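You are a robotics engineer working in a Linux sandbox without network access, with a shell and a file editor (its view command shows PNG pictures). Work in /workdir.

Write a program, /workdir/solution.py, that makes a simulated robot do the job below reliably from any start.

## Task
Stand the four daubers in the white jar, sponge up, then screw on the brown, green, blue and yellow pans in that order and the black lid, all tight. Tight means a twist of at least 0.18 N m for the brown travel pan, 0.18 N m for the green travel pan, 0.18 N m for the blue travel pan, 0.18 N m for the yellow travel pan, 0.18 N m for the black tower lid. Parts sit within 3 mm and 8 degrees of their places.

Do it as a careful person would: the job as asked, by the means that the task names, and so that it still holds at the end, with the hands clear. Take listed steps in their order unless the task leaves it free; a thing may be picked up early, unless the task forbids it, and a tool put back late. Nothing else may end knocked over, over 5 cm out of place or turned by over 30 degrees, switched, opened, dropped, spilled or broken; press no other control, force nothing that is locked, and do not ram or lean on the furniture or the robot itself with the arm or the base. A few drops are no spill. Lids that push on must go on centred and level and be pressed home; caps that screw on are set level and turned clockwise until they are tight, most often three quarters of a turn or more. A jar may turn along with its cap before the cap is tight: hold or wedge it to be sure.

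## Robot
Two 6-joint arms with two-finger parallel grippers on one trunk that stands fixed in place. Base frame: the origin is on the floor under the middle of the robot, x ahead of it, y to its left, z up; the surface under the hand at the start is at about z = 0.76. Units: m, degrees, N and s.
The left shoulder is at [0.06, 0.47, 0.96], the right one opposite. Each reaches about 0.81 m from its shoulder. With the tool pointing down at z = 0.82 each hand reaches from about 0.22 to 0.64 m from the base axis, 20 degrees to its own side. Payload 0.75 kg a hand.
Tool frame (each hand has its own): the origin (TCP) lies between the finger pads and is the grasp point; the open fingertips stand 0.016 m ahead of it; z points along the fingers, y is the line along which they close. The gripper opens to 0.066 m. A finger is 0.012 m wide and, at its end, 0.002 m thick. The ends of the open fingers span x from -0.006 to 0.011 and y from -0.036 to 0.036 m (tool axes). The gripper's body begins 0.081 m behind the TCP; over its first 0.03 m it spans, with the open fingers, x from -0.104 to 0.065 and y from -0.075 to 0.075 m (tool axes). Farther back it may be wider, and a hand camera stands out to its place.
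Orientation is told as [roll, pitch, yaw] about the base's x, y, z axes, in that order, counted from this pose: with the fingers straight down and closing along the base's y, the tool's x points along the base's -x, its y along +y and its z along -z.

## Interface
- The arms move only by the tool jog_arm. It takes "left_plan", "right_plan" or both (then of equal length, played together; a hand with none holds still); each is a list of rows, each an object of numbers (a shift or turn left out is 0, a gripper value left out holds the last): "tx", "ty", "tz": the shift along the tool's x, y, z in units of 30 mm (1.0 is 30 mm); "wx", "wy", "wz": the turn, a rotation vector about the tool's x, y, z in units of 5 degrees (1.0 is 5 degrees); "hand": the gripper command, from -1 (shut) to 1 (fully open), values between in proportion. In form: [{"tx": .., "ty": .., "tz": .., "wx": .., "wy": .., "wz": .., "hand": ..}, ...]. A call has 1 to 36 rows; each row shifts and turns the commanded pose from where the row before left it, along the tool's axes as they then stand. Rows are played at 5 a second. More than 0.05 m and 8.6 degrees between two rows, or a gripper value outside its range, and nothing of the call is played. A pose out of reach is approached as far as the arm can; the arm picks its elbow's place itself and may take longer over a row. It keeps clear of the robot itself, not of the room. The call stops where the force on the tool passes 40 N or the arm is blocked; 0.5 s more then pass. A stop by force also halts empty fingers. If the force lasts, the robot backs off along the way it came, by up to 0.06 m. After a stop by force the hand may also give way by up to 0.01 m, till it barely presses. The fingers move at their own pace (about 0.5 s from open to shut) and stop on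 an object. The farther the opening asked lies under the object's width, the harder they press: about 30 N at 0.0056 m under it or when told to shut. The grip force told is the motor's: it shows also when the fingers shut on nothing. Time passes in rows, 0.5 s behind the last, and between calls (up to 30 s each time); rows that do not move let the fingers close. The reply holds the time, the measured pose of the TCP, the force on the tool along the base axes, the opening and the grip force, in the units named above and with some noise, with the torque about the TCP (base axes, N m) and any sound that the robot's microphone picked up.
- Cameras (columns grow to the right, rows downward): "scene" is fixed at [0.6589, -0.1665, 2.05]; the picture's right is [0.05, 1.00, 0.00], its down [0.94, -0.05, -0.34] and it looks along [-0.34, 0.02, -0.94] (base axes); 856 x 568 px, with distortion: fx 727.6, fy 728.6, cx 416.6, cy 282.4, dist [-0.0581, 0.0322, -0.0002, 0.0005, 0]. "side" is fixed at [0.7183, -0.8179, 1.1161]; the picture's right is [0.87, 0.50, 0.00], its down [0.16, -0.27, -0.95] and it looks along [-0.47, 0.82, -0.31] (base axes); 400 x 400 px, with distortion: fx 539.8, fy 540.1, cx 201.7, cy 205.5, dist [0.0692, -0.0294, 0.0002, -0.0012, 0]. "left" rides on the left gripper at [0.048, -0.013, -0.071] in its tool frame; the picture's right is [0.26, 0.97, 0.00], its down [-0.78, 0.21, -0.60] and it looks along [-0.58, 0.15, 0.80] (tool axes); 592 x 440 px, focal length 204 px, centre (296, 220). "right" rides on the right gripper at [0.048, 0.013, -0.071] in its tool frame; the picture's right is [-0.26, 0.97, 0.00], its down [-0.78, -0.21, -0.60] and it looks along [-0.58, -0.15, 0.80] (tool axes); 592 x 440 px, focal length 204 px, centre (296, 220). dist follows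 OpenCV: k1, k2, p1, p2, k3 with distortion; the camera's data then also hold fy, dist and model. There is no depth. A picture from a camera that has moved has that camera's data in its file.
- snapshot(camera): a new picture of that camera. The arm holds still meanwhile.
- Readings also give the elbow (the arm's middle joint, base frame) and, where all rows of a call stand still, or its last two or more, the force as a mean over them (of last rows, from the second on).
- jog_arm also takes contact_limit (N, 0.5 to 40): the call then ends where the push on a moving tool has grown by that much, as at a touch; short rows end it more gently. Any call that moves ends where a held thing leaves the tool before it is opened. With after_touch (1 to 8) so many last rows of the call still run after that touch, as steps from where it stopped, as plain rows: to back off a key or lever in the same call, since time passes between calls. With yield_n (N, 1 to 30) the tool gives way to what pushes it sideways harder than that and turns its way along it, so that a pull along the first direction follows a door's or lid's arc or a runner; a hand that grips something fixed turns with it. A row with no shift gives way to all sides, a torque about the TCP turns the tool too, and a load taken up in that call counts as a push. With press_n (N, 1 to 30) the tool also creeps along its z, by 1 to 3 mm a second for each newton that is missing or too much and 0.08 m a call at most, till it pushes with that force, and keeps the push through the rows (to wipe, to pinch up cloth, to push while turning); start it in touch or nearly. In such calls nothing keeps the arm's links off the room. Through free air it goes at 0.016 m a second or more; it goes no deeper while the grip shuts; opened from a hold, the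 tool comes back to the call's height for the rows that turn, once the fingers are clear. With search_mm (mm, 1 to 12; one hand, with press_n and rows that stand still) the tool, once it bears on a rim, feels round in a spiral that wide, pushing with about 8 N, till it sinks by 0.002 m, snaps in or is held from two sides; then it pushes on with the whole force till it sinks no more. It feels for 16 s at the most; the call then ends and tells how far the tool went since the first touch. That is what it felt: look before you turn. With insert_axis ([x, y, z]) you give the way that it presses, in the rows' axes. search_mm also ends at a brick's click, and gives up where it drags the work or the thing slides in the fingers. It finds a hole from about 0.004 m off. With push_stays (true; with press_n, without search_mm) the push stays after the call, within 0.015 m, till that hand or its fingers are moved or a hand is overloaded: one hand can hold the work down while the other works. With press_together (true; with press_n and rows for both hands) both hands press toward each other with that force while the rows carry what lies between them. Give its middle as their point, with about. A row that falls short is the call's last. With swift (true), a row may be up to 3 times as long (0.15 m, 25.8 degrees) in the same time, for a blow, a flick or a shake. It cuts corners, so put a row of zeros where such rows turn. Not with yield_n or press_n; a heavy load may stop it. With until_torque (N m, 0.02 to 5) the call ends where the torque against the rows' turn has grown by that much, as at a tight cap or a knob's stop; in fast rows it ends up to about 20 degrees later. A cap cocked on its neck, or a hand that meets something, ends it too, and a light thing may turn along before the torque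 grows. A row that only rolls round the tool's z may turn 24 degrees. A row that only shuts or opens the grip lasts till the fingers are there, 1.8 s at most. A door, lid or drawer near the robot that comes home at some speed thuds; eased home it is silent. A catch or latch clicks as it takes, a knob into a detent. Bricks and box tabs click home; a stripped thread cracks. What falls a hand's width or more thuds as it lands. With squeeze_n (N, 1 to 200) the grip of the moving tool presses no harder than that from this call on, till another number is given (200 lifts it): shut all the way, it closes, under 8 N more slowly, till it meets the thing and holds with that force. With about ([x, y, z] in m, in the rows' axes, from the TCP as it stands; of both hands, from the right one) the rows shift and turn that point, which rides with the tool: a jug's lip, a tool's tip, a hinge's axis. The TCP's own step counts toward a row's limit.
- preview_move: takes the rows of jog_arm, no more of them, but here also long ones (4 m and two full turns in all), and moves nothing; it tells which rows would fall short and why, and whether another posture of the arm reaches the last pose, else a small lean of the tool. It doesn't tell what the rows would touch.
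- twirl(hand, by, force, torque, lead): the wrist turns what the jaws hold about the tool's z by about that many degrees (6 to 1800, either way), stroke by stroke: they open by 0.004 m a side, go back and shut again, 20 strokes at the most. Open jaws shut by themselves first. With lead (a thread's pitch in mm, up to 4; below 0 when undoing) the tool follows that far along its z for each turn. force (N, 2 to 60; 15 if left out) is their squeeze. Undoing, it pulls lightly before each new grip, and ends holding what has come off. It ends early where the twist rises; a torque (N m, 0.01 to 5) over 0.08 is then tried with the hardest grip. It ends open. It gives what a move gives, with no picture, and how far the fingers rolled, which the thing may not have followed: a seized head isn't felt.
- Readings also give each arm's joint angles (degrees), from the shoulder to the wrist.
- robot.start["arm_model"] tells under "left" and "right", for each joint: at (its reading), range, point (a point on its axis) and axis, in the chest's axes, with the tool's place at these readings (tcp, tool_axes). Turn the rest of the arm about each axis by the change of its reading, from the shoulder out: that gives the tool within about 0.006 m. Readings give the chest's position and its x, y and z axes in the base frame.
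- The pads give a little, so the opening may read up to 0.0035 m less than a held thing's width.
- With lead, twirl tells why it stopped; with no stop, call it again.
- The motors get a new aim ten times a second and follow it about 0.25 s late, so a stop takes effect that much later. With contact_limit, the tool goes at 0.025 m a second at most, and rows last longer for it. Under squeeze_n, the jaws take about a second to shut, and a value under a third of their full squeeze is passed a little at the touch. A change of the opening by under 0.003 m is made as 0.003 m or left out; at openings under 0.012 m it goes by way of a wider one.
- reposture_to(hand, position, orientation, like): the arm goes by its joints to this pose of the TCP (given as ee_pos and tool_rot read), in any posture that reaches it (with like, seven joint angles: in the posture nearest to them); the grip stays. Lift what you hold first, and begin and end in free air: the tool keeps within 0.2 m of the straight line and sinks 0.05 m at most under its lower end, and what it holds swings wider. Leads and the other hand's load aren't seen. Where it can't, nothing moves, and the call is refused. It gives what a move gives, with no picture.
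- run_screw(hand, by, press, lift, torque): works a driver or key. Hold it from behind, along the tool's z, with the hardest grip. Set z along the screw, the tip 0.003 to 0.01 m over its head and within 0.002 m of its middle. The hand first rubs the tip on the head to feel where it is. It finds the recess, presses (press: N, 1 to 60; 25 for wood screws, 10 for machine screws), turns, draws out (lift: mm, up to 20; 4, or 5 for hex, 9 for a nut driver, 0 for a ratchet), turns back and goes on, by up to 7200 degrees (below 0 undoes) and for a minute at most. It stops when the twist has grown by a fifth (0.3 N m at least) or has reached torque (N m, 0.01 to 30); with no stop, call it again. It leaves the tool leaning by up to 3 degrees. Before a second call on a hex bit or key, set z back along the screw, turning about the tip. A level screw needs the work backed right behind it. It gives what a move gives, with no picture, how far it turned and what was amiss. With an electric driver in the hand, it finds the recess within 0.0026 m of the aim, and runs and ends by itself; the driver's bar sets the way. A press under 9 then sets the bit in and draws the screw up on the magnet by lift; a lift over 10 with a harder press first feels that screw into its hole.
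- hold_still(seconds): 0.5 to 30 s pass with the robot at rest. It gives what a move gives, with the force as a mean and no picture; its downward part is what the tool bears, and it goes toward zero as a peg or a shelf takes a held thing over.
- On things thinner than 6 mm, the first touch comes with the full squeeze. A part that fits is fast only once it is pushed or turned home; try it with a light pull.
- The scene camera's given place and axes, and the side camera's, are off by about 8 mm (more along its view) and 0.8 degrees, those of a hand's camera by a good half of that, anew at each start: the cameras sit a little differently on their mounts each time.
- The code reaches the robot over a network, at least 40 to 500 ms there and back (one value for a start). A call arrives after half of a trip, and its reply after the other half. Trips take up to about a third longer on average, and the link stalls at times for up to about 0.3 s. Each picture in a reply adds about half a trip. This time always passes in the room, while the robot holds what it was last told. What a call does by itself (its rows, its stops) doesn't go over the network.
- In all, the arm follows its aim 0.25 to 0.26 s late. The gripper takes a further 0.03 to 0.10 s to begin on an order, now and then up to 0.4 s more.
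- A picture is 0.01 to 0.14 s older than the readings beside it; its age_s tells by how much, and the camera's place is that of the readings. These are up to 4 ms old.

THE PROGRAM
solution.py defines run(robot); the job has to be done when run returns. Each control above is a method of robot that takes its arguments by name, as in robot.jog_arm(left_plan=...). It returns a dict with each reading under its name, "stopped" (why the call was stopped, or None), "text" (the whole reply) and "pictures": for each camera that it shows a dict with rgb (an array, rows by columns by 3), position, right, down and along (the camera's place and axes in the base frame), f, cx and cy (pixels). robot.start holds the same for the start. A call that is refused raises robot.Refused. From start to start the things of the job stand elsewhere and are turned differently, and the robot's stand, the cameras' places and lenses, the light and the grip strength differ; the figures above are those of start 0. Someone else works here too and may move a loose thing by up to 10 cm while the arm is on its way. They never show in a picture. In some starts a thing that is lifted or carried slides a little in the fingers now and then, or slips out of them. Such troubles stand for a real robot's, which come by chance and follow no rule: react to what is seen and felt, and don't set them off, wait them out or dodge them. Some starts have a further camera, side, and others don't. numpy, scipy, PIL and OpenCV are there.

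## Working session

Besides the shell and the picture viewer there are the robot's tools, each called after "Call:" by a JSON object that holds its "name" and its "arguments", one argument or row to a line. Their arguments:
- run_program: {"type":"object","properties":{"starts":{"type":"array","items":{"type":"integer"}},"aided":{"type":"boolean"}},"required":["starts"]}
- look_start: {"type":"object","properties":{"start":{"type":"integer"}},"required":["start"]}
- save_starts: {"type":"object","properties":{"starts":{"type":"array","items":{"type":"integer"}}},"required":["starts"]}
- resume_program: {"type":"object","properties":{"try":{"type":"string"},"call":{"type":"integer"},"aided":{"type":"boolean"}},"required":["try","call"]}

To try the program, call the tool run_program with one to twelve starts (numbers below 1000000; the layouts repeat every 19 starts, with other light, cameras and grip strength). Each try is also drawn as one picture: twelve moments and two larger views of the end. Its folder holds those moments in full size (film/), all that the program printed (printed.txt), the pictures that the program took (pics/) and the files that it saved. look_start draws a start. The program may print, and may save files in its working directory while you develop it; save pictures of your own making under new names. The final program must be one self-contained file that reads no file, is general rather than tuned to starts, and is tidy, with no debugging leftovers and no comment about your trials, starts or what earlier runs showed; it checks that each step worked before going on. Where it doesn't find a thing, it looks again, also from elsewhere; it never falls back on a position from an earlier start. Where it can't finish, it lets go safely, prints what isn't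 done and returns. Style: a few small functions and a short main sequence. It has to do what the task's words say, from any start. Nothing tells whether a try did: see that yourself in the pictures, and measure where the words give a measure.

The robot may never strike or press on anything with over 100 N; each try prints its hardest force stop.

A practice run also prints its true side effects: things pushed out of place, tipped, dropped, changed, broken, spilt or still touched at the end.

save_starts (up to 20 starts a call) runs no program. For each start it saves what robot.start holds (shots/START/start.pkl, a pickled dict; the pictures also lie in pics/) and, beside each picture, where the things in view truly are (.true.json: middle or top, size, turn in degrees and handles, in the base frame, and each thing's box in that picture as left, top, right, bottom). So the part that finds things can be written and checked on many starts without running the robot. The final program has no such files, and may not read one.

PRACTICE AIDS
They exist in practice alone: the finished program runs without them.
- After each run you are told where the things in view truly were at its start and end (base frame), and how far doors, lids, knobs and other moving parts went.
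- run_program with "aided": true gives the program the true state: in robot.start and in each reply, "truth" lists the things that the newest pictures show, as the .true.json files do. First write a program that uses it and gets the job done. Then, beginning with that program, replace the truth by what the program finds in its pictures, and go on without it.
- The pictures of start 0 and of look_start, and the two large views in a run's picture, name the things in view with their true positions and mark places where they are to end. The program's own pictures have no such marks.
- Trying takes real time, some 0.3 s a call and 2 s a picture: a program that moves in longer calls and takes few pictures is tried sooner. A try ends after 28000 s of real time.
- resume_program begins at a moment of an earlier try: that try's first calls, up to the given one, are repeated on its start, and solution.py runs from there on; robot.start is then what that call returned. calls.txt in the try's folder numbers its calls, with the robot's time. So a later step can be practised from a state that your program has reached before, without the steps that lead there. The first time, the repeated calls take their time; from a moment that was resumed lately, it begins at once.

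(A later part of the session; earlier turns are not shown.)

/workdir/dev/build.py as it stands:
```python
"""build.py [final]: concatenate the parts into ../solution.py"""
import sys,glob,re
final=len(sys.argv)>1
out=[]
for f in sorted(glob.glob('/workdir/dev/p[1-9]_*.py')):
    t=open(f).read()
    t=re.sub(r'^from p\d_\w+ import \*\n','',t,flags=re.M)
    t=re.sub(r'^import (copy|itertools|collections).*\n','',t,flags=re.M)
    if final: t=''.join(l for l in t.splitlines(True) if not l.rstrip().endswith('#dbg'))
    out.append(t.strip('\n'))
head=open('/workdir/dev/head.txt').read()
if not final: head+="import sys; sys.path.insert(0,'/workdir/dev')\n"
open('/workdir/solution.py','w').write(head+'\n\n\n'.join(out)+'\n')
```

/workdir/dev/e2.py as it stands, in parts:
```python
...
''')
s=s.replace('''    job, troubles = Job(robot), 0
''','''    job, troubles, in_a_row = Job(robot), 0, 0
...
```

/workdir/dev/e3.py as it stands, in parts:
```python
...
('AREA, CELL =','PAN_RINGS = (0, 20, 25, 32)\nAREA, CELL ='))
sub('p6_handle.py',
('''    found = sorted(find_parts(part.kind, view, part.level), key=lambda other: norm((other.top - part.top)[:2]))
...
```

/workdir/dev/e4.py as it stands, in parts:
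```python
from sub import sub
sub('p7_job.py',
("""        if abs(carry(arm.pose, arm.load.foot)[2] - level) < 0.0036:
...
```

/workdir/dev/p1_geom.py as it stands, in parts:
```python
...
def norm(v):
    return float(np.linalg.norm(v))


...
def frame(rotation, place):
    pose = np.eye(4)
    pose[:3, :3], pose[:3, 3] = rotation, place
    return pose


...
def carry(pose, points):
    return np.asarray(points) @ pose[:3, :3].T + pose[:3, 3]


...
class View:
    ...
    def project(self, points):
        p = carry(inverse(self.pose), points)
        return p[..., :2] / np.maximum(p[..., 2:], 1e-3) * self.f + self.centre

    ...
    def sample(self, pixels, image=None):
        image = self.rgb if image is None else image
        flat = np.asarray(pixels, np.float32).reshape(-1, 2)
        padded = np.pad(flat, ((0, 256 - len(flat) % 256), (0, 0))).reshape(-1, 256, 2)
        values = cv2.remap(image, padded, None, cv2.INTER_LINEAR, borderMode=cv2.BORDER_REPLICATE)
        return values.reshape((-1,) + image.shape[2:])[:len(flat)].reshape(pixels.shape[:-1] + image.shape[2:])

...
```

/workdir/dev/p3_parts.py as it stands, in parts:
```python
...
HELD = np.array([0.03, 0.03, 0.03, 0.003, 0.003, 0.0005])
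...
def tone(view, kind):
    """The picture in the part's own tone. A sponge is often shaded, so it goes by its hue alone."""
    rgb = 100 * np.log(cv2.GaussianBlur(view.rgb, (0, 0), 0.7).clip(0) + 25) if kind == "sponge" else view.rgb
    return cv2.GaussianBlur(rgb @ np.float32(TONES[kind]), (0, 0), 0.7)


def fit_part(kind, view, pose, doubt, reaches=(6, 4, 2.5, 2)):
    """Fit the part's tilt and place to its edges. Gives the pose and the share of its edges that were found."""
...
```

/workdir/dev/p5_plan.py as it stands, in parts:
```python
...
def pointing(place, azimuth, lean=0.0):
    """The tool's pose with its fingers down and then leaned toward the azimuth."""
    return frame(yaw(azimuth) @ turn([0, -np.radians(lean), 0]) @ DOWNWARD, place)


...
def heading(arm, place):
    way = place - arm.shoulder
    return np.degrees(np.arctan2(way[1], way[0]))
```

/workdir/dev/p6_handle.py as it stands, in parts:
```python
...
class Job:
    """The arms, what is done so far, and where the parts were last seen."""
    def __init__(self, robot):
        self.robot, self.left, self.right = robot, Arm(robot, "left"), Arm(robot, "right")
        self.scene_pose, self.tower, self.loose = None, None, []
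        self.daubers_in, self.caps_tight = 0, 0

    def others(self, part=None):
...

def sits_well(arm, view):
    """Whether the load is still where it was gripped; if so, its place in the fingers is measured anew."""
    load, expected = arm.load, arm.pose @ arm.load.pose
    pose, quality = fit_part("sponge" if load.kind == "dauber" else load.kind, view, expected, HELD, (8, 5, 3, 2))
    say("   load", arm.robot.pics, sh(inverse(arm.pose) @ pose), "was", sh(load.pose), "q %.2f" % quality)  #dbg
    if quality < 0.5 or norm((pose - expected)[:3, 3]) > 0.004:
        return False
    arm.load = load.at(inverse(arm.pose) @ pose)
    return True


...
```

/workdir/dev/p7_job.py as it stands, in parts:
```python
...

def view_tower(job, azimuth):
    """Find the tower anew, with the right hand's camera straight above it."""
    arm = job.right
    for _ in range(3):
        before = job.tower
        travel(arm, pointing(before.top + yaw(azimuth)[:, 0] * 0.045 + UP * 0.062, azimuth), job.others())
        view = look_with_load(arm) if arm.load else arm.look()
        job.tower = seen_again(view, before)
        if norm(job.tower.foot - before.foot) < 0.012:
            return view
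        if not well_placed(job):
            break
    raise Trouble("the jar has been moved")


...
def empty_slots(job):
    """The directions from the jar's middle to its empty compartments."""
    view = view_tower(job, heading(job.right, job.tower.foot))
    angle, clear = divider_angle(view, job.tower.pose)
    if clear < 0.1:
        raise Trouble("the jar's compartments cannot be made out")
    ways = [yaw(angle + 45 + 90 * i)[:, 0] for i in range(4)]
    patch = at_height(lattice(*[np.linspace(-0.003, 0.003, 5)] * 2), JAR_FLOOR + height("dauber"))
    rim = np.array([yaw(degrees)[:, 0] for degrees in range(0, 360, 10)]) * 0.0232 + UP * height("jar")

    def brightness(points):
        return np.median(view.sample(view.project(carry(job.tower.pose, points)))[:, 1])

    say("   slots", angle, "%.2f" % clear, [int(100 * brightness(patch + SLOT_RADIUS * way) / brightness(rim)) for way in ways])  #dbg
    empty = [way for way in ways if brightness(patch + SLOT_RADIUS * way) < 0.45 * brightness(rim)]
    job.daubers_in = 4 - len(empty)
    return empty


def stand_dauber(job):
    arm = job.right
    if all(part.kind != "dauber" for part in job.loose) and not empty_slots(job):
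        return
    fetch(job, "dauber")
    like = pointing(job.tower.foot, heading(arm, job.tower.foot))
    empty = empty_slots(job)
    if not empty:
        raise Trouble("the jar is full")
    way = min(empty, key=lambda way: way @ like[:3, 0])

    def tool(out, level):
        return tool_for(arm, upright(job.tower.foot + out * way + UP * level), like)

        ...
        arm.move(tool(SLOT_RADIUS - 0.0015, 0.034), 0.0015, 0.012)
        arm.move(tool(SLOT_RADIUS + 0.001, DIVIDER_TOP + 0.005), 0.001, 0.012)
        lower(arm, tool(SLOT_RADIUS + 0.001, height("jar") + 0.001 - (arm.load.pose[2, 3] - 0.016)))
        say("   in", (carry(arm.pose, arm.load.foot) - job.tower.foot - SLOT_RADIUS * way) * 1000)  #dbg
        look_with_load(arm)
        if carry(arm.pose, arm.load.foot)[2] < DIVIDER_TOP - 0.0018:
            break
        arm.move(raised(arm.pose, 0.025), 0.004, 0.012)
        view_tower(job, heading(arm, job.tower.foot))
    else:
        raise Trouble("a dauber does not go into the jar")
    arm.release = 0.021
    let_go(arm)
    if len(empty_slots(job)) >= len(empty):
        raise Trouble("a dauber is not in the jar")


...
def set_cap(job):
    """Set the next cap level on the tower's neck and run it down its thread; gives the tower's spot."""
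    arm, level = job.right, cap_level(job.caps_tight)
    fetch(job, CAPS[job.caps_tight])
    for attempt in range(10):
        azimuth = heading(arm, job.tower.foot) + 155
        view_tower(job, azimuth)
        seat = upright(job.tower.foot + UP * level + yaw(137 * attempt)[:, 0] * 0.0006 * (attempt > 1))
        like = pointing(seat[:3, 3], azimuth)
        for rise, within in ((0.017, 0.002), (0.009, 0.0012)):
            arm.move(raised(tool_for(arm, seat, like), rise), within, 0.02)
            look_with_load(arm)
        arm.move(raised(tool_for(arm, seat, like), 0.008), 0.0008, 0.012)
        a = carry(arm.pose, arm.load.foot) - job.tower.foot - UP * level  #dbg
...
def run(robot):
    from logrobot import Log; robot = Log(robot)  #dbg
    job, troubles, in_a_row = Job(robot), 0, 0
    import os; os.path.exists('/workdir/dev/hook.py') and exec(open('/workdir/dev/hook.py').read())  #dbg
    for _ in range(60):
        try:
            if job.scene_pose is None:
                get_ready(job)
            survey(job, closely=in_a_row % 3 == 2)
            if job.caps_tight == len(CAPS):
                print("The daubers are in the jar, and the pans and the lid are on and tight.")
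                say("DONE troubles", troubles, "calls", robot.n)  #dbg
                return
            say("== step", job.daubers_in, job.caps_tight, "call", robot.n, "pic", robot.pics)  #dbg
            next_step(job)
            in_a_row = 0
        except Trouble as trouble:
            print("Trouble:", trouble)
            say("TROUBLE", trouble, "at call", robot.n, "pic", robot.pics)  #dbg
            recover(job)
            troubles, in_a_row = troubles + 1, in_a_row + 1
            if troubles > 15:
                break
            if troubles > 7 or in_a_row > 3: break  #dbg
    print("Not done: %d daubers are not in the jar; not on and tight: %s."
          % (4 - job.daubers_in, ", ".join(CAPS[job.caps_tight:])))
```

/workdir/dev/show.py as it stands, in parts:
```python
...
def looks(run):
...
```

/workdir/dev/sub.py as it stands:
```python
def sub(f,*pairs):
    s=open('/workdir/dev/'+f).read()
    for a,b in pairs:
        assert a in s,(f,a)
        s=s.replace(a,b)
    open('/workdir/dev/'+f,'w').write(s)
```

```bash
cd /workdir/dev; cat t38.py show.py t40.py t39.py
```

```text
from show import *
ims=[]
for a in sys.argv[1:]:
    run,ns=a.split(':'); V=looks(run)
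    for n in map(int,ns.split(',')):
        im=cv2.resize(np.clip(V[n].rgb*1.2,0,255).astype('u1'),(592,440)); cv2.putText(im,'%s %d'%(run,n),(3,14),0,.5,(255,255,0)); ims.append(im)
save('/tmp/a.png',montage(ims,min(3,len(ims))))
"""show.py run idx[:zoom] ... : pictures of a run by look number, flipped upright"""
import sys; from p7_job import *; from logrobot import readlog; from util import *
def looks(run):
    L=readlog('/workdir/runs/'+run); out={}; n=0
    for name,kw,r in L:
        if name=='snapshot':
            n+=1; v=View(r['pictures'][kw['camera']]); v.truth=r.get('truth'); v.cam=kw['camera']; out[n]=v
        if name=='note' and 'mount' in kw:
            a=Arm.__new__(Arm); a.side=kw['side']; a.mount=kw['mount']; a.opening=kw['opening']
            class X(Arm): pose=kw['tool']
            a.__class__=X; a.place_view(v); v.pose=kw['pose']; v.tool=kw['tool']; v.opening=kw['opening']; v.mount=kw['mount']
    return out
def crop(v,c,half,size=480,marks=()):
    m=v.project(c); s=half*v.f/norm(v.pose[:3,3]-c); k=size/2/s
    M=np.array([[k,0,size/2-k*m[0]],[0,k,size/2-k*m[1]]])
    im=np.clip(cv2.warpAffine(v.rgb,M,(size,size),flags=cv2.INTER_CUBIC)*1.3,0,255).astype(np.uint8)
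    for P in marks:
        for p in v.project(P)@M[:,:2].T+M[:,2]: cv2.circle(im,tuple(np.round(p).astype(int)),1,(255,0,0),-1)
    return im
if __name__=='__main__':
    V=looks(sys.argv[1]); ims=[]
    for a in sys.argv[2:]:
        n,*z=a.split(':'); v=V[int(n)]
        im=crop(v,carry(v.tool,[0,0,float(z[1]) if len(z)>1 else .03]),float(z[0])) if z else cv2.resize(np.clip(v.rgb*1.2,0,255).astype('u1'),(480,480))
        cv2.putText(im,a,(3,14),0,.5,(255,255,0)); ims.append(im)
    save('/tmp/a.png',montage(ims,min(3,len(ims))))
import sys; from logrobot import readlog
import numpy as np
L=[x for x in readlog('/workdir/runs/'+sys.argv[1]) if x[0]!='note']
for i in range(int(sys.argv[2]),int(sys.argv[3])+1):
    n,kw,r=L[i]
    if n=='snapshot': print(i,n,kw); continue
    s='left' if 'left_plan' in kw else 'right'; rows=kw[s+'_plan']
    tot=[sum(x.get(k,0) for x in rows) for k in ('tx','ty','tz','wx','wy','wz')]
    print(i,s,len(rows),np.round(np.array(tot)*[30,30,30,5,5,5],1),{k:v for k,v in kw.items() if 'plan' not in k},r[s+'_ee_pos'],r[s+'_tool_rot'],'F',r[s+'_contact_force'],r[s+'_gripper_width'],r[s+'_joint angles'],r['stopped'],[l for l in r['text'].split('\n') if not l.startswith(('left','right','chest','t:'))])
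from show import *
def dbg(kind,view,level=0.):
    for score, top in spot_tops(view, kind, height(kind) + level, 8):
        reach = max(5, round(min(0.008, radius(kind) * 0.7) * view.f / norm(view.pose[:3, 3] - top)))
        fits = [fit_part(kind, view, pose, RESTING, sorted({reach, 5, 3, 2}, reverse=True)) for pose in resting_poses(kind, view, top, level)]
        print('  ',kind,'%.2f'%score,top*1e3,[(sh(p),'%.2f'%q) for p,q in fits],kind=='lid' and fits and lettered(view,fits[0][0]))
def col(view,P):
    pixels = view.project(at_height(lattice(np.arange(-0.1, 0.1, 0.007), np.arange(-0.25, 0.25, 0.007)), 0))
    board = view.sample(pixels[view.shows(pixels)] if view.shows(pixels).sum() > 20 else pixels)
    grey = np.median(board[board.mean(1) >= np.percentile(board.mean(1), 35)], 0)
    c=view.sample(view.project(np.array(P))); r=np.log((c+8)/(grey+8))
    print('  grey',grey,c.tolist(),np.round(np.stack([r.mean(1),r[:,0]-r[:,1],r[:,2]-r[:,1]],1)*100).tolist())
if __name__=='__main__':
    V=looks('032_start12'); dbg('lid',V[89]); col(V[89],[[.101+d,.059,.0137] for d in (-.02,.02)]+[[.14,.059,-.006]])
    V=looks('032_start6'); dbg('dauber',V[9]); col(V[9],[[-.125,-.068,.006],[-.141,-.068,.006]])
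```

```bash
cd /workdir/dev; python show.py 034_start7 13:0.025:0.012 14:0.025:0.012 17:0.025:0.012 13 14 25:0.025:0.012
```

```text
(no output)
```

View /tmp/a.png

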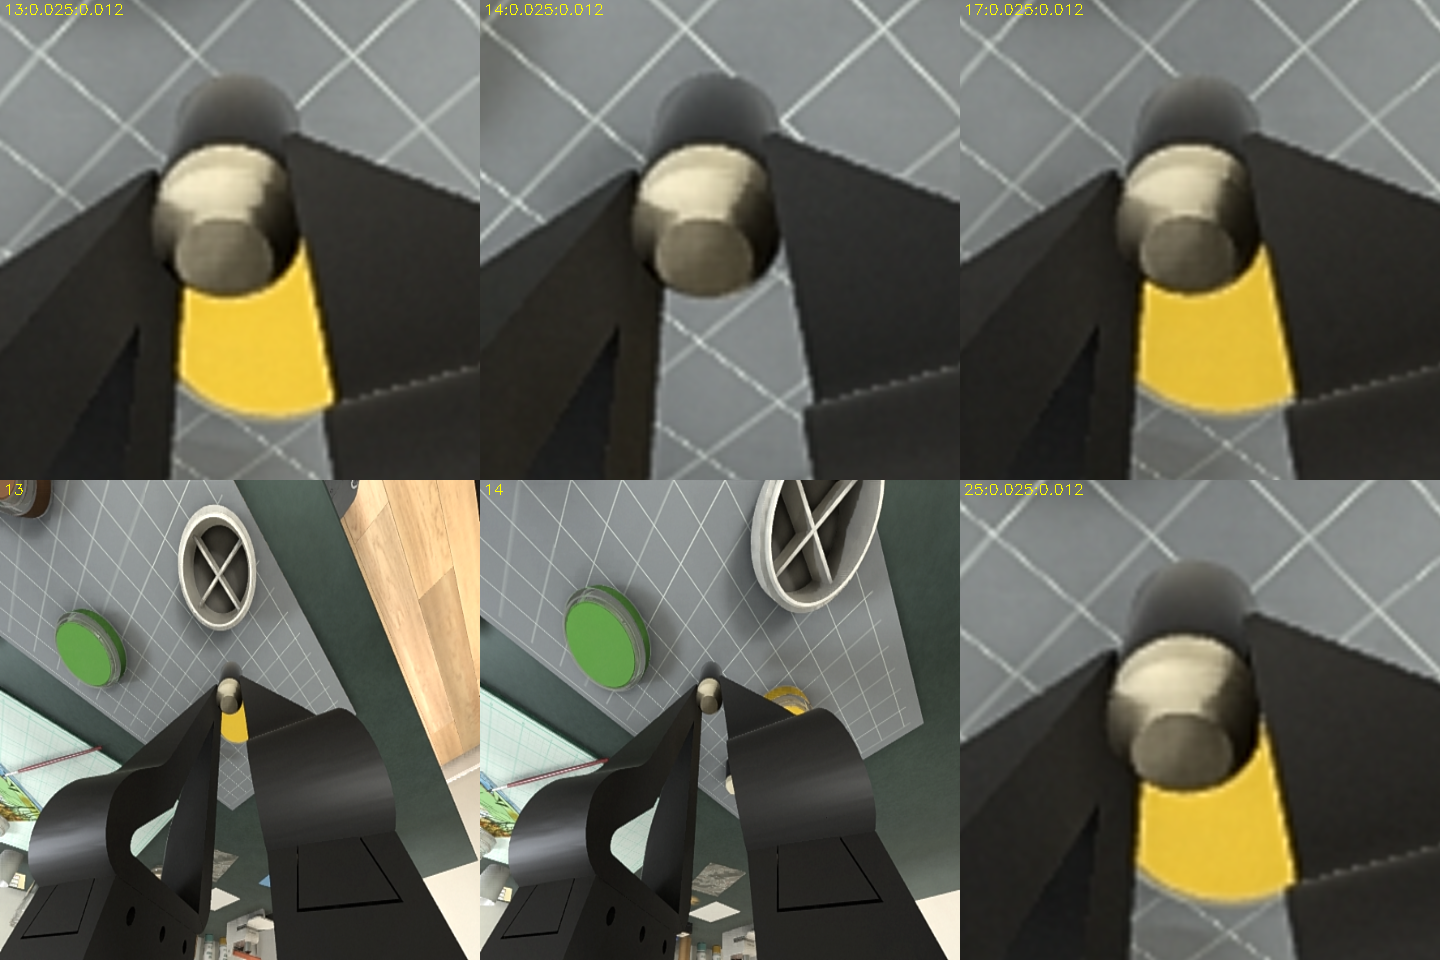

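```bash
cd /workdir/dev; cat > e5.py <<'EOF'
from sub import sub
sub('p6_handle.py',
("""def sits_well(arm, view):
    \"\"\"Whether the load is still where it was gripped; if so, its place in the fingers is measured anew.\"\"\"
    load, expected = arm.load, arm.pose @ arm.load.pose
    pose, quality = fit_part("sponge" if load.kind == "dauber" else load.kind, view, expected, HELD, (8, 5, 3, 2))
""","""def without_colours(view):
    \"\"\"The view with strongly coloured things masked, as they would outshine a sponge's pale hue.\"\"\"
    plain, colourful = copy.copy(view), np.ptp(np.log(view.rgb.clip(0) + 25), axis=2) > 0.58
    plain.free = view.free & (cv2.dilate(np.uint8(colourful), np.ones((7, 7))) == 0)
    return plain


def sits_well(arm, view):
    \"\"\"Whether the load is still where it was gripped; if so, its place in the fingers is measured anew.\"\"\"
    load, expected = arm.load, arm.pose @ arm.load.pose
    kind, view = ("sponge", without_colours(view)) if load.kind == "dauber" else (load.kind, view)
    pose, quality = fit_part(kind, view, expected, HELD, (8, 5, 3, 2))
"""),
("""        self.daubers_in, self.caps_tight = 0, 0
""","""        self.daubers_in, self.caps_tight, self.retries = 0, 0, 0
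"""))
sub('p7_job.py',
("""def view_tower(job, azimuth):""","""def builder_azimuth(job):
    \"\"\"The way that the right hand faces over the tower; after a trouble it tries another.\"\"\"
    return heading(job.right, job.tower.foot) - 20 * (job.retries % 3)


def view_tower(job, azimuth):"""),
("view = view_tower(job, heading(job.right, job.tower.foot))","view = view_tower(job, builder_azimuth(job))"),
("like = pointing(job.tower.foot, heading(arm, job.tower.foot))","like = pointing(job.tower.foot, builder_azimuth(job))"),
("view_tower(job, heading(arm, job.tower.foot))","view_tower(job, builder_azimuth(job))"),
("azimuth = heading(arm, job.tower.foot) + 155","azimuth = builder_azimuth(job) + 155"),
("job, troubles, in_a_row = Job(robot), 0, 0","job, troubles = Job(robot), 0"),
("closely=in_a_row % 3 == 2","closely=job.retries % 3 == 2"),
("            in_a_row = 0\n","            job.retries = 0\n"),
("troubles, in_a_row = troubles + 1, in_a_row + 1","troubles, job.retries = troubles + 1, job.retries + 1"),
("troubles > 7 or in_a_row > 3","troubles > 7 or job.retries > 3"))
EOF
python e5.py; cat > t41.py <<'EOF'
from show import *
import glob,os,re
for run in sys.argv[1:]:
    V=looks(run); out=[]
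    for l in open('/workdir/runs/%s/dbg.txt'%run):
        m=re.match(r'\s+load (\d+) \[(.*?)\] tilt \[(.*?)\]',l)
        if not m: continue
        n=int(m[1]); v=V[n]
        if v.opening>0.02: continue
        p=np.array(m[2].split(),float)/1000; t=np.array(m[3].split(),float)
        if abs(t).max()>5: continue
        exp=v.tool@frame(np.diag([-1.,1,-1]),p+[.0008,0,0])
        a,qa=fit_part('sponge',v,exp,HELD,(8,5,3,2)); w=without_colours(v); b,qb=fit_part('sponge',w,exp,HELD,(8,5,3,2))
        c=v.sample(v.project(carry(exp,[[x,y,.028] for x in (-.003,0,.003) for y in (-.003,0,.003)])))
        out.append('%d:%.2f/%.2f/%.1f/%.2f'%(n,qa,qb,norm((a-b)[:3,3])*1e3,np.ptp(np.log(c+25),axis=1).max()))
    print(run,*out)
EOF
python t41.py 034_start7 034_start0 034_start2 034_start3 034_start4 034_start6 032_start1 032_start5 032_start12 2>&1 | cut -c1-420
```

```text
034_start7 13:0.43/0.00/0.8/0.23 14:1.00/1.00/0.0/0.25 17:0.40/0.00/0.8/0.24 18:1.00/1.00/0.0/0.25 25:0.40/0.00/0.7/0.26 26:1.00/1.00/0.0/0.24 29:0.47/0.00/0.6/0.29 30:1.00/1.00/0.0/0.26
034_start0 10:1.00/1.00/0.0/0.28 11:1.00/1.00/0.0/0.29 12:1.00/1.00/0.0/0.28 16:1.00/1.00/0.0/0.29 17:1.00/1.00/0.0/0.28 18:1.00/1.00/0.0/0.29 24:1.00/1.00/0.0/0.29 25:1.00/1.00/0.0/0.29 26:0.93/0.93/0.0/0.28 32:1.00/1.00/0.0/0.30 33:1.00/1.00/0.0/0.29 34:0.99/0.99/0.0/0.29
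034_start2 13:1.00/1.00/0.0/0.30 14:1.00/1.00/0.0/0.29 15:1.00/1.00/0.0/0.29 19:1.00/1.00/0.0/0.28 20:1.00/1.00/0.0/0.32 21:1.00/1.00/0.0/0.29 27:1.00/1.00/0.0/0.30 28:1.00/1.00/0.0/0.30 29:1.00/1.00/0.0/0.32 33:0.91/0.91/0.0/0.27 35:1.00/1.00/0.0/0.31 36:1.00/1.00/0.0/0.32 37:0.79/0.79/0.0/0.30
034_start3 10:1.00/1.00/0.0/0.36 11:1.00/1.00/0.0/0.36 12:0.92/0.92/0.0/0.37 24:1.00/1.00/0.0/0.38 25:1.00/1.00/0.0/0.37 26:0.92/0.92/0.0/0.35 32:1.00/1.00/0.0/0.36 33:1.00/1.00/0.0/0.37 34:0.90/0.90/0.0/0.38 40:1.00/1.00/0.0/0.38 41:1.00/1.00/0.0/0.37 42:0.92/0.92/0.0/0.38
034_start4 10:1.00/1.00/0.0/0.22 11:1.00/1.00/0.0/0.22 17:1.00/1.00/0.0/0.24 18:1.00/1.00/0.0/0.25 19:1.00/1.00/0.0/0.24 25:1.00/1.00/0.0/0.23 26:1.00/1.00/0.0/0.23 27:0.93/0.93/0.0/0.24 33:1.00/1.00/0.0/0.24 34:1.00/1.00/0.0/0.24 35:0.93/0.93/0.0/0.24 41:1.00/1.00/0.0/0.23 42:1.00/1.00/0.0/0.25 43:0.88/0.88/0.0/0.24
034_start6 14:1.00/1.00/0.0/0.24 15:1.00/1.00/0.0/0.24 16:1.00/1.00/0.0/0.24 22:1.00/1.00/0.0/0.24 23:1.00/1.00/0.0/0.24 24:1.00/1.00/0.0/0.25 28:1.00/1.00/0.0/0.32 30:0.93/0.93/0.0/0.24 31:0.71/0.71/0.0/0.24 32:0.75/0.75/0.0/0.25 36:1.00/1.00/0.0/0.29 38:1.00/1.00/0.0/0.23 39:1.00/1.00/0.0/0.25 40:0.88/0.88/0.0/0.25
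032_start1 12:1.00/1.00/0.0/0.21 13:1.00/1.00/0.0/0.20 14:0.94/0.94/0.0/0.21 18:1.00/1.00/0.0/0.20 19:1.00/1.00/0.0/0.20 20:0.92/0.92/0.0/0.19 26:1.00/1.00/0.0/0.21 27:1.00/1.00/0.0/0.20 28:0.86/0.86/0.0/0.19 34:1.00/1.00/0.0/0.20 35:0.88/0.88/0.0/0.20 36:0.60/0.60/0.0/0.19
032_start5 10:1.00/1.00/0.0/0.27 11:1.00/1.00/0.0/0.26 12:1.00/1.00/0.0/0.28 16:1.00/0.00/0.6/0.26 17:1.00/1.00/0.0/0.26 18:1.00/1.00/0.0/0.26 26:1.00/1.00/0.0/0.28 27:1.00/1.00/0.0/0.28 28:0.84/0.84/0.0/0.28 32:1.00/1.00/0.0/0.27 38:1.00/1.00/0.0/0.27 39:1.00/1.00/0.0/0.28 40:1.00/1.00/0.0/0.27 41:1.00/1.00/0.0/0.28 42:0.99/0.00/0.5/0.30 43:0.92/0.92/0.0/0.28 44:1.00/1.00/0.0/0.28 45:0.99/0.99/0.0/0.27 46:1.00/1.00/
032_start12 13:1.00/1.00/0.0/0.28 14:1.00/1.00/0.0/0.27 15:1.00/1.00/0.0/0.27 19:1.00/1.00/0.0/0.26 20:1.00/1.00/0.0/0.26 21:1.00/1.00/0.0/0.27 25:1.00/1.00/0.0/0.26 26:1.00/1.00/0.0/0.25 27:0.85/0.85/0.0/0.28 33:1.00/1.00/0.0/0.25 34:1.00/1.00/0.0/0.28 35:0.72/0.72/0.0/0.25
```

```bash
cd /workdir/dev; cat > e6.py <<'EOF'
from sub import sub
sub('p6_handle.py',
("""def without_colours(view):
    \"\"\"The view with strongly coloured things masked, as they would outshine a sponge's pale hue.\"\"\"
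    plain, colourful = copy.copy(view), np.ptp(np.log(view.rgb.clip(0) + 25), axis=2) > 0.58
    plain.free = view.free & (cv2.dilate(np.uint8(colourful), np.ones((7, 7))) == 0)
    return plain


""",""),
("""    kind, view = ("sponge", without_colours(view)) if load.kind == "dauber" else (load.kind, view)
    pose, quality = fit_part(kind, view, expected, HELD, (8, 5, 3, 2))
""","""    pose, quality = fit_part("sponge" if load.kind == "dauber" else load.kind, view, expected, HELD, (8, 5, 3, 2))
"""))
sub('p3_parts.py',
("""    \"\"\"The picture in the part's own tone. A sponge is often shaded, so it goes by its hue alone.\"\"\"
    rgb = 100 * np.log(cv2.GaussianBlur(view.rgb, (0, 0), 0.7).clip(0) + 25) if kind == "sponge" else view.rgb
""","""    \"\"\"The picture in the part's own tone. A sponge is often shaded, so it goes by its pale hue alone.\"\"\"
    rgb = view.rgb
    if kind == "sponge":
        rgb = 100 * np.log(cv2.GaussianBlur(rgb, (0, 0), 0.7).clip(0) + 25)
        rgb[np.ptp(rgb, axis=2) > 55] = 0
"""))
EOF
python e6.py; sed -i "s/w=without_colours(v); b,qb=fit_part('sponge',w,exp,HELD,(8,5,3,2))/b=v.tool@frame(np.eye(3),p); qb=0/" t41.py; python t41.py 034_start7 034_start3 032_start5 | cut -c1-520
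```

```text
034_start7 13:1.00/0.00/0.4/0.23 14:1.00/0.00/0.2/0.25 17:1.00/0.00/0.2/0.24 18:1.00/0.00/0.2/0.25 25:1.00/0.00/0.4/0.26 26:1.00/0.00/0.2/0.24 29:1.00/0.00/0.5/0.29 30:1.00/0.00/0.3/0.26
034_start3 10:1.00/0.00/0.3/0.36 11:1.00/0.00/0.3/0.36 12:0.92/0.00/0.3/0.37 24:1.00/0.00/0.2/0.38 25:1.00/0.00/0.3/0.37 26:0.92/0.00/0.3/0.35 32:1.00/0.00/0.2/0.36 33:1.00/0.00/0.2/0.37 34:0.90/0.00/0.2/0.38 40:1.00/0.00/0.1/0.38 41:1.00/0.00/0.2/0.37 42:0.92/0.00/0.2/0.38
032_start5 10:1.00/0.00/0.1/0.27 11:1.00/0.00/0.1/0.26 12:1.00/0.00/0.2/0.28 16:1.00/0.00/0.2/0.26 17:1.00/0.00/0.2/0.26 18:1.00/0.00/0.2/0.26 26:1.00/0.00/0.1/0.28 27:1.00/0.00/0.1/0.28 28:0.84/0.00/0.2/0.28 32:1.00/0.00/0.1/0.27 38:1.00/0.00/0.2/0.27 39:1.00/0.00/0.2/0.28 40:1.00/0.00/0.3/0.27 41:1.00/0.00/0.3/0.28 42:0.99/0.00/0.3/0.30 43:0.92/0.00/0.3/0.28 44:1.00/0.00/0.3/0.28 45:0.99/0.00/0.4/0.27 46:1.00/0.00/0.5/0.28 47:1.00/0.00/0.4/0.29 48:1.00/0.00/0.3/0.28 49:0.83/0.00/0.5/0.27 50:1.00/0.00/0.4/0.26 51:
```

```bash
cd /workdir/dev; python build.py
```

```text
(no output)
```

Call:
{"name": "run_program", "arguments": {
  "starts": [7,8,10,11,12,13,14,15,16,17,18],
  "aided": true
}}

```text
start 7: the program ran to its end; ended at 1153 s after 645 calls; force stops 0; side effects: none; picture: runs/035_start7/film.png
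truly, at the start (base frame, m): white dauber jar middle [0.402, 0.15, 0.783], turned -173.0 degrees; dauber middle [0.456, 0.065, 0.78], turned -125.0 degrees; dauber middle [0.53, -0.184, 0.774], turned 93.0 degrees; dauber middle [0.322, -0.087, 0.78], turned -45.0 degrees; dauber middle [0.432, -0.225, 0.78], turned 149.0 degrees; brown travel pan middle [0.379, -0.153, 0.775], turned 5.0 degrees; green travel pan middle [0.444, -0.077, 0.775], turned 61.0 degrees; blue travel pan middle [0.347, -0.276, 0.775], turned 35.0 degrees; yellow travel pan middle [0.39, 0.065, 0.775], turned 9.0 degrees; black tower lid middle [0.313, -0.365, 0.771], turned -2.0 degrees; grey project board middle [0.394, -0.091, 0.763], turned -92.0 degrees; fine red paintbrush middle [0.624, -0.091, 0.768], turned -33.0 degrees
truly, at the end (base frame, m): white dauber jar middle [0.321, -0.026, 0.783], turned 116.0 degrees; dauber middle [0.308, -0.02, 0.784], turned -135.0 degrees; dauber middle [0.316, -0.04, 0.784], turned -20.0 degrees; dauber middle [0.335, -0.032, 0.784], turned -94.0 degrees; dauber middle [0.324, -0.012, 0.784], turned 130.0 degrees; brown travel pan middle [0.321, -0.026, 0.805], turned -150.0 degrees; green travel pan middle [0.321, -0.026, 0.819], turned -88.0 degrees; blue travel pan middle [0.321, -0.026, 0.833], turned -71.0 degrees; yellow travel pan middle [0.321, -0.026, 0.847], turned 79.0 degrees; black tower lid middle [0.321, -0.026, 0.858], turned -168.0 degrees; grey project board middle [0.393, -0.09, 0.763], turned -92.0 degrees
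The daubers are in the jar, and the pans and the lid are on and tight.

start 8: the program ran to its end; ended at 1344 s after 707 calls; force stops 0; side effects: none; picture: runs/035_start8/film.png
truly, at the start (base frame, m): white dauber jar middle [0.373, 0.142, 0.783], turned 55.0 degrees; dauber middle [0.395, -0.073, 0.78], turned -96.0 degrees; dauber middle [0.47, 0.002, 0.78], turned -179.0 degrees; dauber middle [0.508, 0.011, 0.78], turned 91.0 degrees; dauber middle [0.475, -0.056, 0.78], turned -60.0 degrees; brown travel pan middle [0.506, -0.174, 0.775], turned -16.0 degrees; green travel pan middle [0.333, -0.034, 0.775], turned 120.0 degrees; blue travel pan middle [0.357, -0.143, 0.775], turned 80.0 degrees; yellow travel pan middle [0.47, 0.139, 0.775], turned -54.0 degrees; black tower lid middle [0.357, -0.242, 0.773], turned -98.0 degrees; grey project board middle [0.413, -0.02, 0.763], turned -92.0 degrees
truly, at the end (base frame, m): white dauber jar middle [0.34, -0.052, 0.783], turned -23.0 degrees; dauber middle [0.353, -0.045, 0.784], turned -120.0 degrees; dauber middle [0.336, -0.038, 0.784], turned 113.0 degrees; dauber middle [0.327, -0.056, 0.784], turned 37.0 degrees; dauber middle [0.345, -0.064, 0.784], turned -133.0 degrees; brown travel pan middle [0.34, -0.052, 0.805], turned 146.0 degrees; green travel pan middle [0.34, -0.052, 0.819], turned -53.0 degrees; blue travel pan middle [0.34, -0.052, 0.833], turned -75.0 degrees; yellow travel pan middle [0.34, -0.052, 0.847], turned 146.0 degrees; black tower lid middle [0.34, -0.052, 0.858], turned 152.0 degrees
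The daubers are in the jar, and the pans and the lid are on and tight.

start 10: the program ran to its end; ended at 1262 s after 662 calls; force stops 0; side effects: none; picture: runs/035_start10/film.png
truly, at the start (base frame, m): white dauber jar middle [0.457, -0.041, 0.783], turned -2.0 degrees; dauber middle [0.479, 0.129, 0.78], turned 143.0 degrees; dauber middle [0.477, -0.19, 0.78], turned 145.0 degrees; dauber middle [0.378, -0.093, 0.78], turned -12.0 degrees; dauber middle [0.298, -0.161, 0.78], turned -133.0 degrees; brown travel pan middle [0.464, -0.276, 0.775], turned 68.0 degrees; green travel pan middle [0.293, 0.088, 0.775], turned -156.0 degrees; blue travel pan middle [0.298, -0.255, 0.775], turned 101.0 degrees; yellow travel pan middle [0.472, 0.074, 0.775], turned 88.0 degrees; black tower lid middle [0.375, -0.161, 0.773], turned 102.0 degrees; grey project board middle [0.375, -0.043, 0.763], turned -89.0 degrees; fine red paintbrush middle [0.624, -0.091, 0.768], turned -33.0 degrees
truly, at the end (base frame, m): white dauber jar middle [0.299, -0.031, 0.783], turned -73.0 degrees; dauber middle [0.287, -0.025, 0.784], turned 128.0 degrees; dauber middle [0.292, -0.044, 0.784], turned 7.0 degrees; dauber middle [0.312, -0.037, 0.784], turned -100.0 degrees; dauber middle [0.307, -0.019, 0.784], turned 152.0 degrees; brown travel pan middle [0.299, -0.031, 0.805], turned -135.0 degrees; green travel pan middle [0.299, -0.031, 0.819], turned 146.0 degrees; blue travel pan middle [0.299, -0.031, 0.833], turned -36.0 degrees; yellow travel pan middle [0.299, -0.031, 0.847], turned -169.0 degrees; black tower lid middle [0.299, -0.031, 0.858], turned 139.0 degrees
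Trouble: the lid has slipped in the fingers
The daubers are in the jar, and the pans and the lid are on and tight.

start 11: the program ran to its end; ended at 1577 s after 733 calls; force stops 0; side effects: none; picture: runs/035_start11/film.png
truly, at the start (base frame, m): white dauber jar middle [0.355, -0.037, 0.783], turned 180.0 degrees; dauber middle [0.452, 0.06, 0.78], turned 15.0 degrees; dauber middle [0.357, 0.168, 0.78], turned 53.0 degrees; dauber middle [0.412, -0.038, 0.78], turned -149.0 degrees; dauber middle [0.533, -0.186, 0.78], turned -134.0 degrees; brown travel pan middle [0.362, -0.301, 0.773], turned 64.0 degrees; green travel pan middle [0.492, -0.031, 0.775], turned -146.0 degrees; blue travel pan middle [0.521, -0.268, 0.775], turned -41.0 degrees; yellow travel pan middle [0.465, 0.118, 0.775], turned 162.0 degrees; black tower lid middle [0.374, -0.2, 0.773], turned 129.0 degrees; grey project board middle [0.444, -0.027, 0.763], turned -95.0 degrees; fine red paintbrush middle [0.674, -0.041, 0.768], turned -33.0 degrees
truly, at the end (base frame, m): white dauber jar middle [0.365, -0.105, 0.783], turned 174.0 degrees; dauber middle [0.357, -0.093, 0.784], turned 148.0 degrees; dauber middle [0.356, -0.112, 0.784], turned 168.0 degrees; dauber middle [0.376, -0.096, 0.784], turned 176.0 degrees; dauber middle [0.373, -0.114, 0.784], turned -168.0 degrees; brown travel pan middle [0.365, -0.105, 0.805], turned -119.0 degrees; green travel pan middle [0.365, -0.105, 0.819], turned 27.0 degrees; blue travel pan middle [0.365, -0.105, 0.833], turned 158.0 degrees; yellow travel pan middle [0.365, -0.105, 0.847], turned 137.0 degrees; black tower lid middle [0.365, -0.105, 0.858], turned 5.0 degrees
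Trouble: the jar has been moved
The daubers are in the jar, and the pans and the lid are on and tight.

start 12: the program ran to its end; ended at 1194 s after 673 calls; force stops 0; side effects: none; picture: runs/035_start12/film.png
truly, at the start (base frame, m): white dauber jar middle [0.471, 0.096, 0.782], turned 58.0 degrees; dauber middle [0.348, 0.094, 0.78], turned -48.0 degrees; dauber middle [0.285, -0.199, 0.78], turned 2.0 degrees; dauber middle [0.453, -0.279, 0.78], turned 166.0 degrees; dauber middle [0.326, -0.141, 0.78], turned -111.0 degrees; brown travel pan middle [0.464, -0.18, 0.775], turned 47.0 degrees; green travel pan middle [0.33, 0.168, 0.775], turned 14.0 degrees; blue travel pan middle [0.263, -0.315, 0.774], turned 127.0 degrees; yellow travel pan middle [0.288, 0.032, 0.775], turned -70.0 degrees; black tower lid middle [0.456, 0.009, 0.773], turned -180.0 degrees; grey project board middle [0.355, -0.05, 0.763], turned -90.0 degrees; fine red paintbrush middle [0.574, -0.041, 0.768], turned -33.0 degrees
truly, at the end (base frame, m): white dauber jar middle [0.312, -0.06, 0.783], turned -81.0 degrees; dauber middle [0.3, -0.053, 0.784], turned 138.0 degrees; dauber middle [0.323, -0.05, 0.784], turned -47.0 degrees; dauber middle [0.304, -0.072, 0.784], turned 65.0 degrees; dauber middle [0.325, -0.069, 0.784], turned 169.0 degrees; brown travel pan middle [0.312, -0.06, 0.805], turned -177.0 degrees; green travel pan middle [0.312, -0.06, 0.819], turned 163.0 degrees; blue travel pan middle [0.312, -0.06, 0.833], turned -65.0 degrees; yellow travel pan middle [0.312, -0.06, 0.847], turned 146.0 degrees; black tower lid middle [0.312, -0.06, 0.858], turned -177.0 degrees
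The daubers are in the jar, and the pans and the lid are on and tight.

start 13: the program ran to its end; ended at 646 s after 341 calls; force stops 0; side effects: none; picture: runs/035_start13/film.png
truly, at the start (base frame, m): white dauber jar middle [0.405, 0.1, 0.783], turned -118.0 degrees; dauber middle [0.504, -0.03, 0.78], turned -95.0 degrees; dauber middle [0.451, -0.175, 0.78], turned -73.0 degrees; dauber middle [0.342, -0.372, 0.78], turned 81.0 degrees; dauber middle [0.532, -0.222, 0.78], turned 66.0 degrees; brown travel pan middle [0.391, -0.135, 0.775], turned -111.0 degrees; green travel pan middle [0.498, 0.115, 0.775], turned -149.0 degrees; blue travel pan middle [0.552, -0.341, 0.775], turned -118.0 degrees; yellow travel pan middle [0.4, -0.02, 0.775], turned -154.0 degrees; black tower lid middle [0.537, -0.094, 0.773], turned 74.0 degrees; grey project board middle [0.439, -0.126, 0.763], turned -90.0 degrees
truly, at the end (base frame, m): white dauber jar middle [0.363, -0.065, 0.783], turned -113.0 degrees; dauber middle [0.35, -0.071, 0.784], turned -110.0 degrees; dauber middle [0.377, -0.061, 0.784], turned -77.0 degrees; dauber middle [0.367, -0.079, 0.784], turned 78.0 degrees; dauber middle [0.359, -0.051, 0.784], turned 8.0 degrees; brown travel pan middle [0.363, -0.065, 0.805], turned 111.0 degrees; green travel pan middle [0.498, 0.115, 0.775], turned -149.0 degrees; blue travel pan middle [0.552, -0.341, 0.775], turned -118.0 degrees; yellow travel pan middle [0.362, -0.23, 0.775], turned -168.0 degrees; black tower lid middle [0.537, -0.094, 0.773], turned 74.0 degrees
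Trouble: the dauber is not where it was
Trouble: there is no way to move the green
Trouble: there is no way to move the green
Trouble: there is no way to move the green
Trouble: there is no way to move the green
Not done: 0 daubers are not in the jar; not on and tight: green, blue, yellow, lid.

start 14: the program ran to its end; ended at 1647 s after 905 calls; force stops 0; side effects: none; picture: runs/035_start14/film.png
truly, at the start (base frame, m): white dauber jar middle [0.502, 0.044, 0.783], turned -80.0 degrees; dauber middle [0.533, 0.124, 0.774], turned -85.0 degrees; dauber middle [0.275, -0.082, 0.767], turned -89.0 degrees; dauber middle [0.275, 0.011, 0.767], turned -89.0 degrees; dauber middle [0.322, -0.047, 0.78], turned -41.0 degrees; brown travel pan middle [0.457, -0.292, 0.775], turned 151.0 degrees; green travel pan middle [0.467, 0.176, 0.775], turned 49.0 degrees; blue travel pan middle [0.342, -0.15, 0.775], turned 29.0 degrees; yellow travel pan middle [0.424, 0.03, 0.775], turned -164.0 degrees; black tower lid middle [0.507, -0.082, 0.773], turned -87.0 degrees; grey project board middle [0.405, -0.05, 0.763], turned -90.0 degrees; fine red paintbrush middle [0.624, -0.041, 0.768], turned -33.0 degrees
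truly, at the end (base frame, m): white dauber jar middle [0.33, -0.077, 0.783], turned -16.0 degrees; dauber middle [0.339, -0.089, 0.784], turned -35.0 degrees; dauber middle [0.319, -0.083, 0.784], turned -149.0 degrees; dauber middle [0.342, -0.069, 0.784], turned -132.0 degrees; dauber middle [0.325, -0.064, 0.784], turned -12.0 degrees; brown travel pan middle [0.33, -0.077, 0.805], turned 129.0 degrees; green travel pan middle [0.33, -0.077, 0.819], turned -140.0 degrees; blue travel pan middle [0.33, -0.077, 0.833], turned -136.0 degrees; yellow travel pan middle [0.33, -0.077, 0.847], turned 41.0 degrees; black tower lid middle [0.33, -0.077, 0.858], turned 152.0 degrees
Trouble: the dauber is not where it was
Trouble: the jar is not where it was
The daubers are in the jar, and the pans and the lid are on and tight.

start 15: the program ran to its end; ended at 1104 s after 600 calls; force stops 0; side effects: none; picture: runs/035_start15/film.png
truly, at the start (base frame, m): white dauber jar middle [0.432, -0.101, 0.783], turned -22.0 degrees; dauber middle [0.326, -0.273, 0.78], turned 62.0 degrees; dauber middle [0.248, 0.046, 0.78], turned 150.0 degrees; dauber middle [0.301, 0.008, 0.78], turned 15.0 degrees; dauber middle [0.373, -0.098, 0.78], turned 176.0 degrees; brown travel pan middle [0.415, -0.253, 0.775], turned -166.0 degrees; green travel pan middle [0.37, -0.001, 0.775], turned -138.0 degrees; blue travel pan middle [0.267, -0.264, 0.775], turned -93.0 degrees; yellow travel pan middle [0.457, 0.121, 0.775], turned 59.0 degrees; black tower lid middle [0.414, -0.35, 0.773], turned -69.0 degrees; grey project board middle [0.357, -0.089, 0.763], turned -88.0 degrees; fine red paintbrush middle [0.574, -0.091, 0.768], turned -33.0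 degrees
truly, at the end (base frame, m): white dauber jar middle [0.42, -0.099, 0.783], turned -40.0 degrees; dauber middle [0.423, -0.113, 0.784], turned 70.0 degrees; dauber middle [0.406, -0.101, 0.784], turned 127.0 degrees; dauber middle [0.416, -0.085, 0.784], turned -56.0 degrees; dauber middle [0.435, -0.1, 0.784], turned -169.0 degrees; brown travel pan middle [0.42, -0.099, 0.805], turned 69.0 degrees; green travel pan middle [0.42, -0.099, 0.819], turned 72.0 degrees; blue travel pan middle [0.42, -0.099, 0.833], turned 140.0 degrees; yellow travel pan middle [0.42, -0.099, 0.847], turned 38.0 degrees; black tower lid middle [0.42, -0.099, 0.858], turned 127.0 degrees; blue card offcut middle [0.565, 0.42, 0.76], turned 14.0 degrees; grey project board middle [0.357, -0.089, 0.763], turned -88.0 degrees; navy card middle [0.59, -0.52, 0.76], turned -4.0 degrees
The daubers are in the jar, and the pans and the lid are on and tight.

start 16: the program ran to its end; ended at 2388 s after 1280 calls; force stops 1, the hardest at 46 N; side effects: none; picture: runs/035_start16/film.png
truly, at the start (base frame, m): white dauber jar middle [0.406, 0.104, 0.783], turned 80.0 degrees; dauber middle [0.376, -0.108, 0.78], turned 97.0 degrees; dauber middle [0.399, -0.194, 0.78], turned 124.0 degrees; dauber middle [0.469, -0.091, 0.78], turned 166.0 degrees; dauber middle [0.323, 0.166, 0.78], turned -112.0 degrees; brown travel pan middle [0.488, -0.205, 0.775], turned 19.0 degrees; green travel pan middle [0.333, 0.09, 0.775], turned 2.0 degrees; blue travel pan middle [0.305, -0.236, 0.775], turned -107.0 degrees; yellow travel pan middle [0.497, 0.164, 0.775], turned -121.0 degrees; black tower lid middle [0.343, -0.05, 0.773], turned -104.0 degrees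; grey project board middle [0.388, -0.036, 0.763], turned -88.0 degrees; empty cellophane sleeve middle [0.692, 0.349, 0.76], its own corners [[0.619, 0.374, 0.76], [0.639, 0.292, 0.761], [0.765, 0.323, 0.762], [0.745, 0.406, 0.762]], 100% lying open; fine red paintbrush middle [0.624, 0.009, 0.768], turned -33.0 degrees; blue card offcut middle [0.615, 0.52, 0.76], turned 14.0 degrees; ochre pastel lid middle [0.801, 0.277, 0.772], turned -4.0 degrees; ochre pastel pan middle [0.801, 0.277, 0.767], turned -4.0 degrees
truly, at the end (base frame, m): white dauber jar middle [0.332, -0.208, 0.783], turned 106.0 degrees; dauber middle [0.318, -0.202, 0.784], turned -122.0 degrees; dauber middle [0.342, -0.196, 0.784], turned -117.0 degrees; dauber middle [0.327, -0.222, 0.784], turned -96.0 degrees; dauber middle [0.347, -0.212, 0.784], turned -2.0 degrees; brown travel pan middle [0.332, -0.208, 0.805], turned -116.0 degrees; green travel pan middle [0.332, -0.208, 0.819], turned -89.0 degrees; blue travel pan middle [0.332, -0.208, 0.833], turned 178.0 degrees; yellow travel pan middle [0.332, -0.208, 0.847], turned -18.0 degrees; black tower lid middle [0.332, -0.208, 0.861], turned 31.0 degrees; grey project board middle [0.389, -0.035, 0.763], turned -88.0 degrees; fine red paintbrush middle [0.624, 0.009, 0.768], turned -33.0 degrees; navy card middle [0.64, -0.42, 0.76], turned -4.0 degrees; red rubber stamp strip middle [0.727, -0.244, 0.762], turned -99.0 degrees; cloud stencil pack middle [0.722, -0.224, 0.764], turned -81.0 degrees
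Trouble: the dauber has slipped in the fingers
Trouble: the brown does not go onto the neck
Trouble: the brown has slipped in the fingers
Trouble: the jar is not where it was
Trouble: the brown has slipped in the fingers
Trouble: the yellow has slipped in the fingers
Trouble: the yellow has slipped in the fingers
Trouble: the yellow is not where it was
While putting down: stopped in row 4 (right hand): the force on the tool passed its limit at 46 N (the readings are from after the stop); the commanded pose is now the measured one
Not done: 0 daubers are not in the jar; not on and tight: lid.

start 17: the program ran to its end; ended at 1117 s after 605 calls; force stops 0; side effects: none; picture: runs/035_start17/film.png
truly, at the start (base frame, m): white dauber jar middle [0.415, -0.037, 0.783], turned 85.0 degrees; dauber middle [0.249, -0.109, 0.78], turned -96.0 degrees; dauber middle [0.267, -0.065, 0.78], turned 131.0 degrees; dauber middle [0.258, 0.194, 0.78], turned -60.0 degrees; dauber middle [0.261, -0.025, 0.78], turned -120.0 degrees; brown travel pan middle [0.438, -0.14, 0.775], turned 70.0 degrees; green travel pan middle [0.315, 0.181, 0.775], turned -22.0 degrees; blue travel pan middle [0.239, -0.19, 0.775], turned -69.0 degrees; yellow travel pan middle [0.432, 0.141, 0.775], turned -150.0 degrees; black tower lid middle [0.284, -0.285, 0.771], turned -81.0 degrees; grey project board middle [0.341, -0.019, 0.763], turned -94.0 degrees; fine red paintbrush middle [0.574, -0.041, 0.768], turned -33.0 degrees; empty cellophane sleeve middle [0.642, 0.299, 0.76], its own corners [[0.569, 0.324, 0.76], [0.589, 0.242, 0.761], [0.715, 0.274, 0.762], [0.695, 0.356, 0.762]], 100% lying open
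truly, at the end (base frame, m): white dauber jar middle [0.356, -0.076, 0.783], turned 33.0 degrees; dauber middle [0.354, -0.09, 0.784], turned -127.0 degrees; dauber middle [0.37, -0.079, 0.784], turned 67.0 degrees; dauber middle [0.344, -0.072, 0.784], turned 17.0 degrees; dauber middle [0.357, -0.062, 0.784], turned 164.0 degrees; brown travel pan middle [0.356, -0.076, 0.805], turned -125.0 degrees; green travel pan middle [0.356, -0.076, 0.819], turned -61.0 degrees; blue travel pan middle [0.356, -0.076, 0.833], turned -172.0 degrees; yellow travel pan middle [0.356, -0.076, 0.847], turned -162.0 degrees; black tower lid middle [0.356, -0.076, 0.858], turned 119.0 degrees; blue card offcut middle [0.565, 0.47, 0.76], turned 14.0 degrees; navy card middle [0.59, -0.47, 0.76], turned -4.0 degrees
The daubers are in the jar, and the pans and the lid are on and tight.

start 18: the program ran to its end; ended at 1304 s after 646 calls; force stops 0; side effects: none; picture: runs/035_start18/film.png
truly, at the start (base frame, m): white dauber jar middle [0.376, 0.208, 0.783], turned 159.0 degrees; dauber middle [0.259, 0.142, 0.78], turned -104.0 degrees; dauber middle [0.244, -0.073, 0.78], turned -143.0 degrees; dauber middle [0.391, 0.144, 0.78], turned 2.0 degrees; dauber middle [0.257, -0.016, 0.78], turned -64.0 degrees; brown travel pan middle [0.461, -0.221, 0.773], turned -37.0 degrees; green travel pan middle [0.309, 0.129, 0.775], turned 3.0 degrees; blue travel pan middle [0.3, -0.143, 0.775], turned 91.0 degrees; yellow travel pan middle [0.449, 0.127, 0.774], turned -13.0 degrees; black tower lid middle [0.359, -0.053, 0.773], turned 135.0 degrees; grey project board middle [0.332, -0.027, 0.763], turned -89.0 degrees; fine red paintbrush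 middle [0.574, 0.059, 0.768], turned -33.0 degrees; empty cellophane sleeve middle [0.642, 0.399, 0.76], its own corners [[0.569, 0.424, 0.76], [0.589, 0.342, 0.761], [0.715, 0.373, 0.762], [0.695, 0.456, 0.762]], 100% lying open; red rubber stamp strip middle [0.677, -0.194, 0.762], turned -99.0 degrees; landscape card middle [0.698, 0.012, 0.767], turned -136.0 degrees; cloud stencil pack middle [0.672, -0.174, 0.764], turned -81.0 degrees
truly, at the end (base frame, m): white dauber jar middle [0.379, -0.111, 0.783], turned 126.0 degrees; dauber middle [0.376, -0.126, 0.784], turned 18.0 degrees; dauber middle [0.393, -0.113, 0.784], turned -168.0 degrees; dauber middle [0.364, -0.112, 0.784], turned 167.0 degrees; dauber middle [0.382, -0.099, 0.784], turned -95.0 degrees; brown travel pan middle [0.379, -0.111, 0.805], turned 62.0 degrees; green travel pan middle [0.379, -0.111, 0.819], turned -9.0 degrees; blue travel pan middle [0.379, -0.111, 0.833], turned -38.0 degrees; yellow travel pan middle [0.379, -0.111, 0.847], turned 173.0 degrees; black tower lid middle [0.379, -0.111, 0.858], turned 131.0 degrees; blue card offcut middle [0.565, 0.57, 0.76], turned 14.0 degrees
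The daubers are in the jar, and the pans and the lid are on and tight.
```

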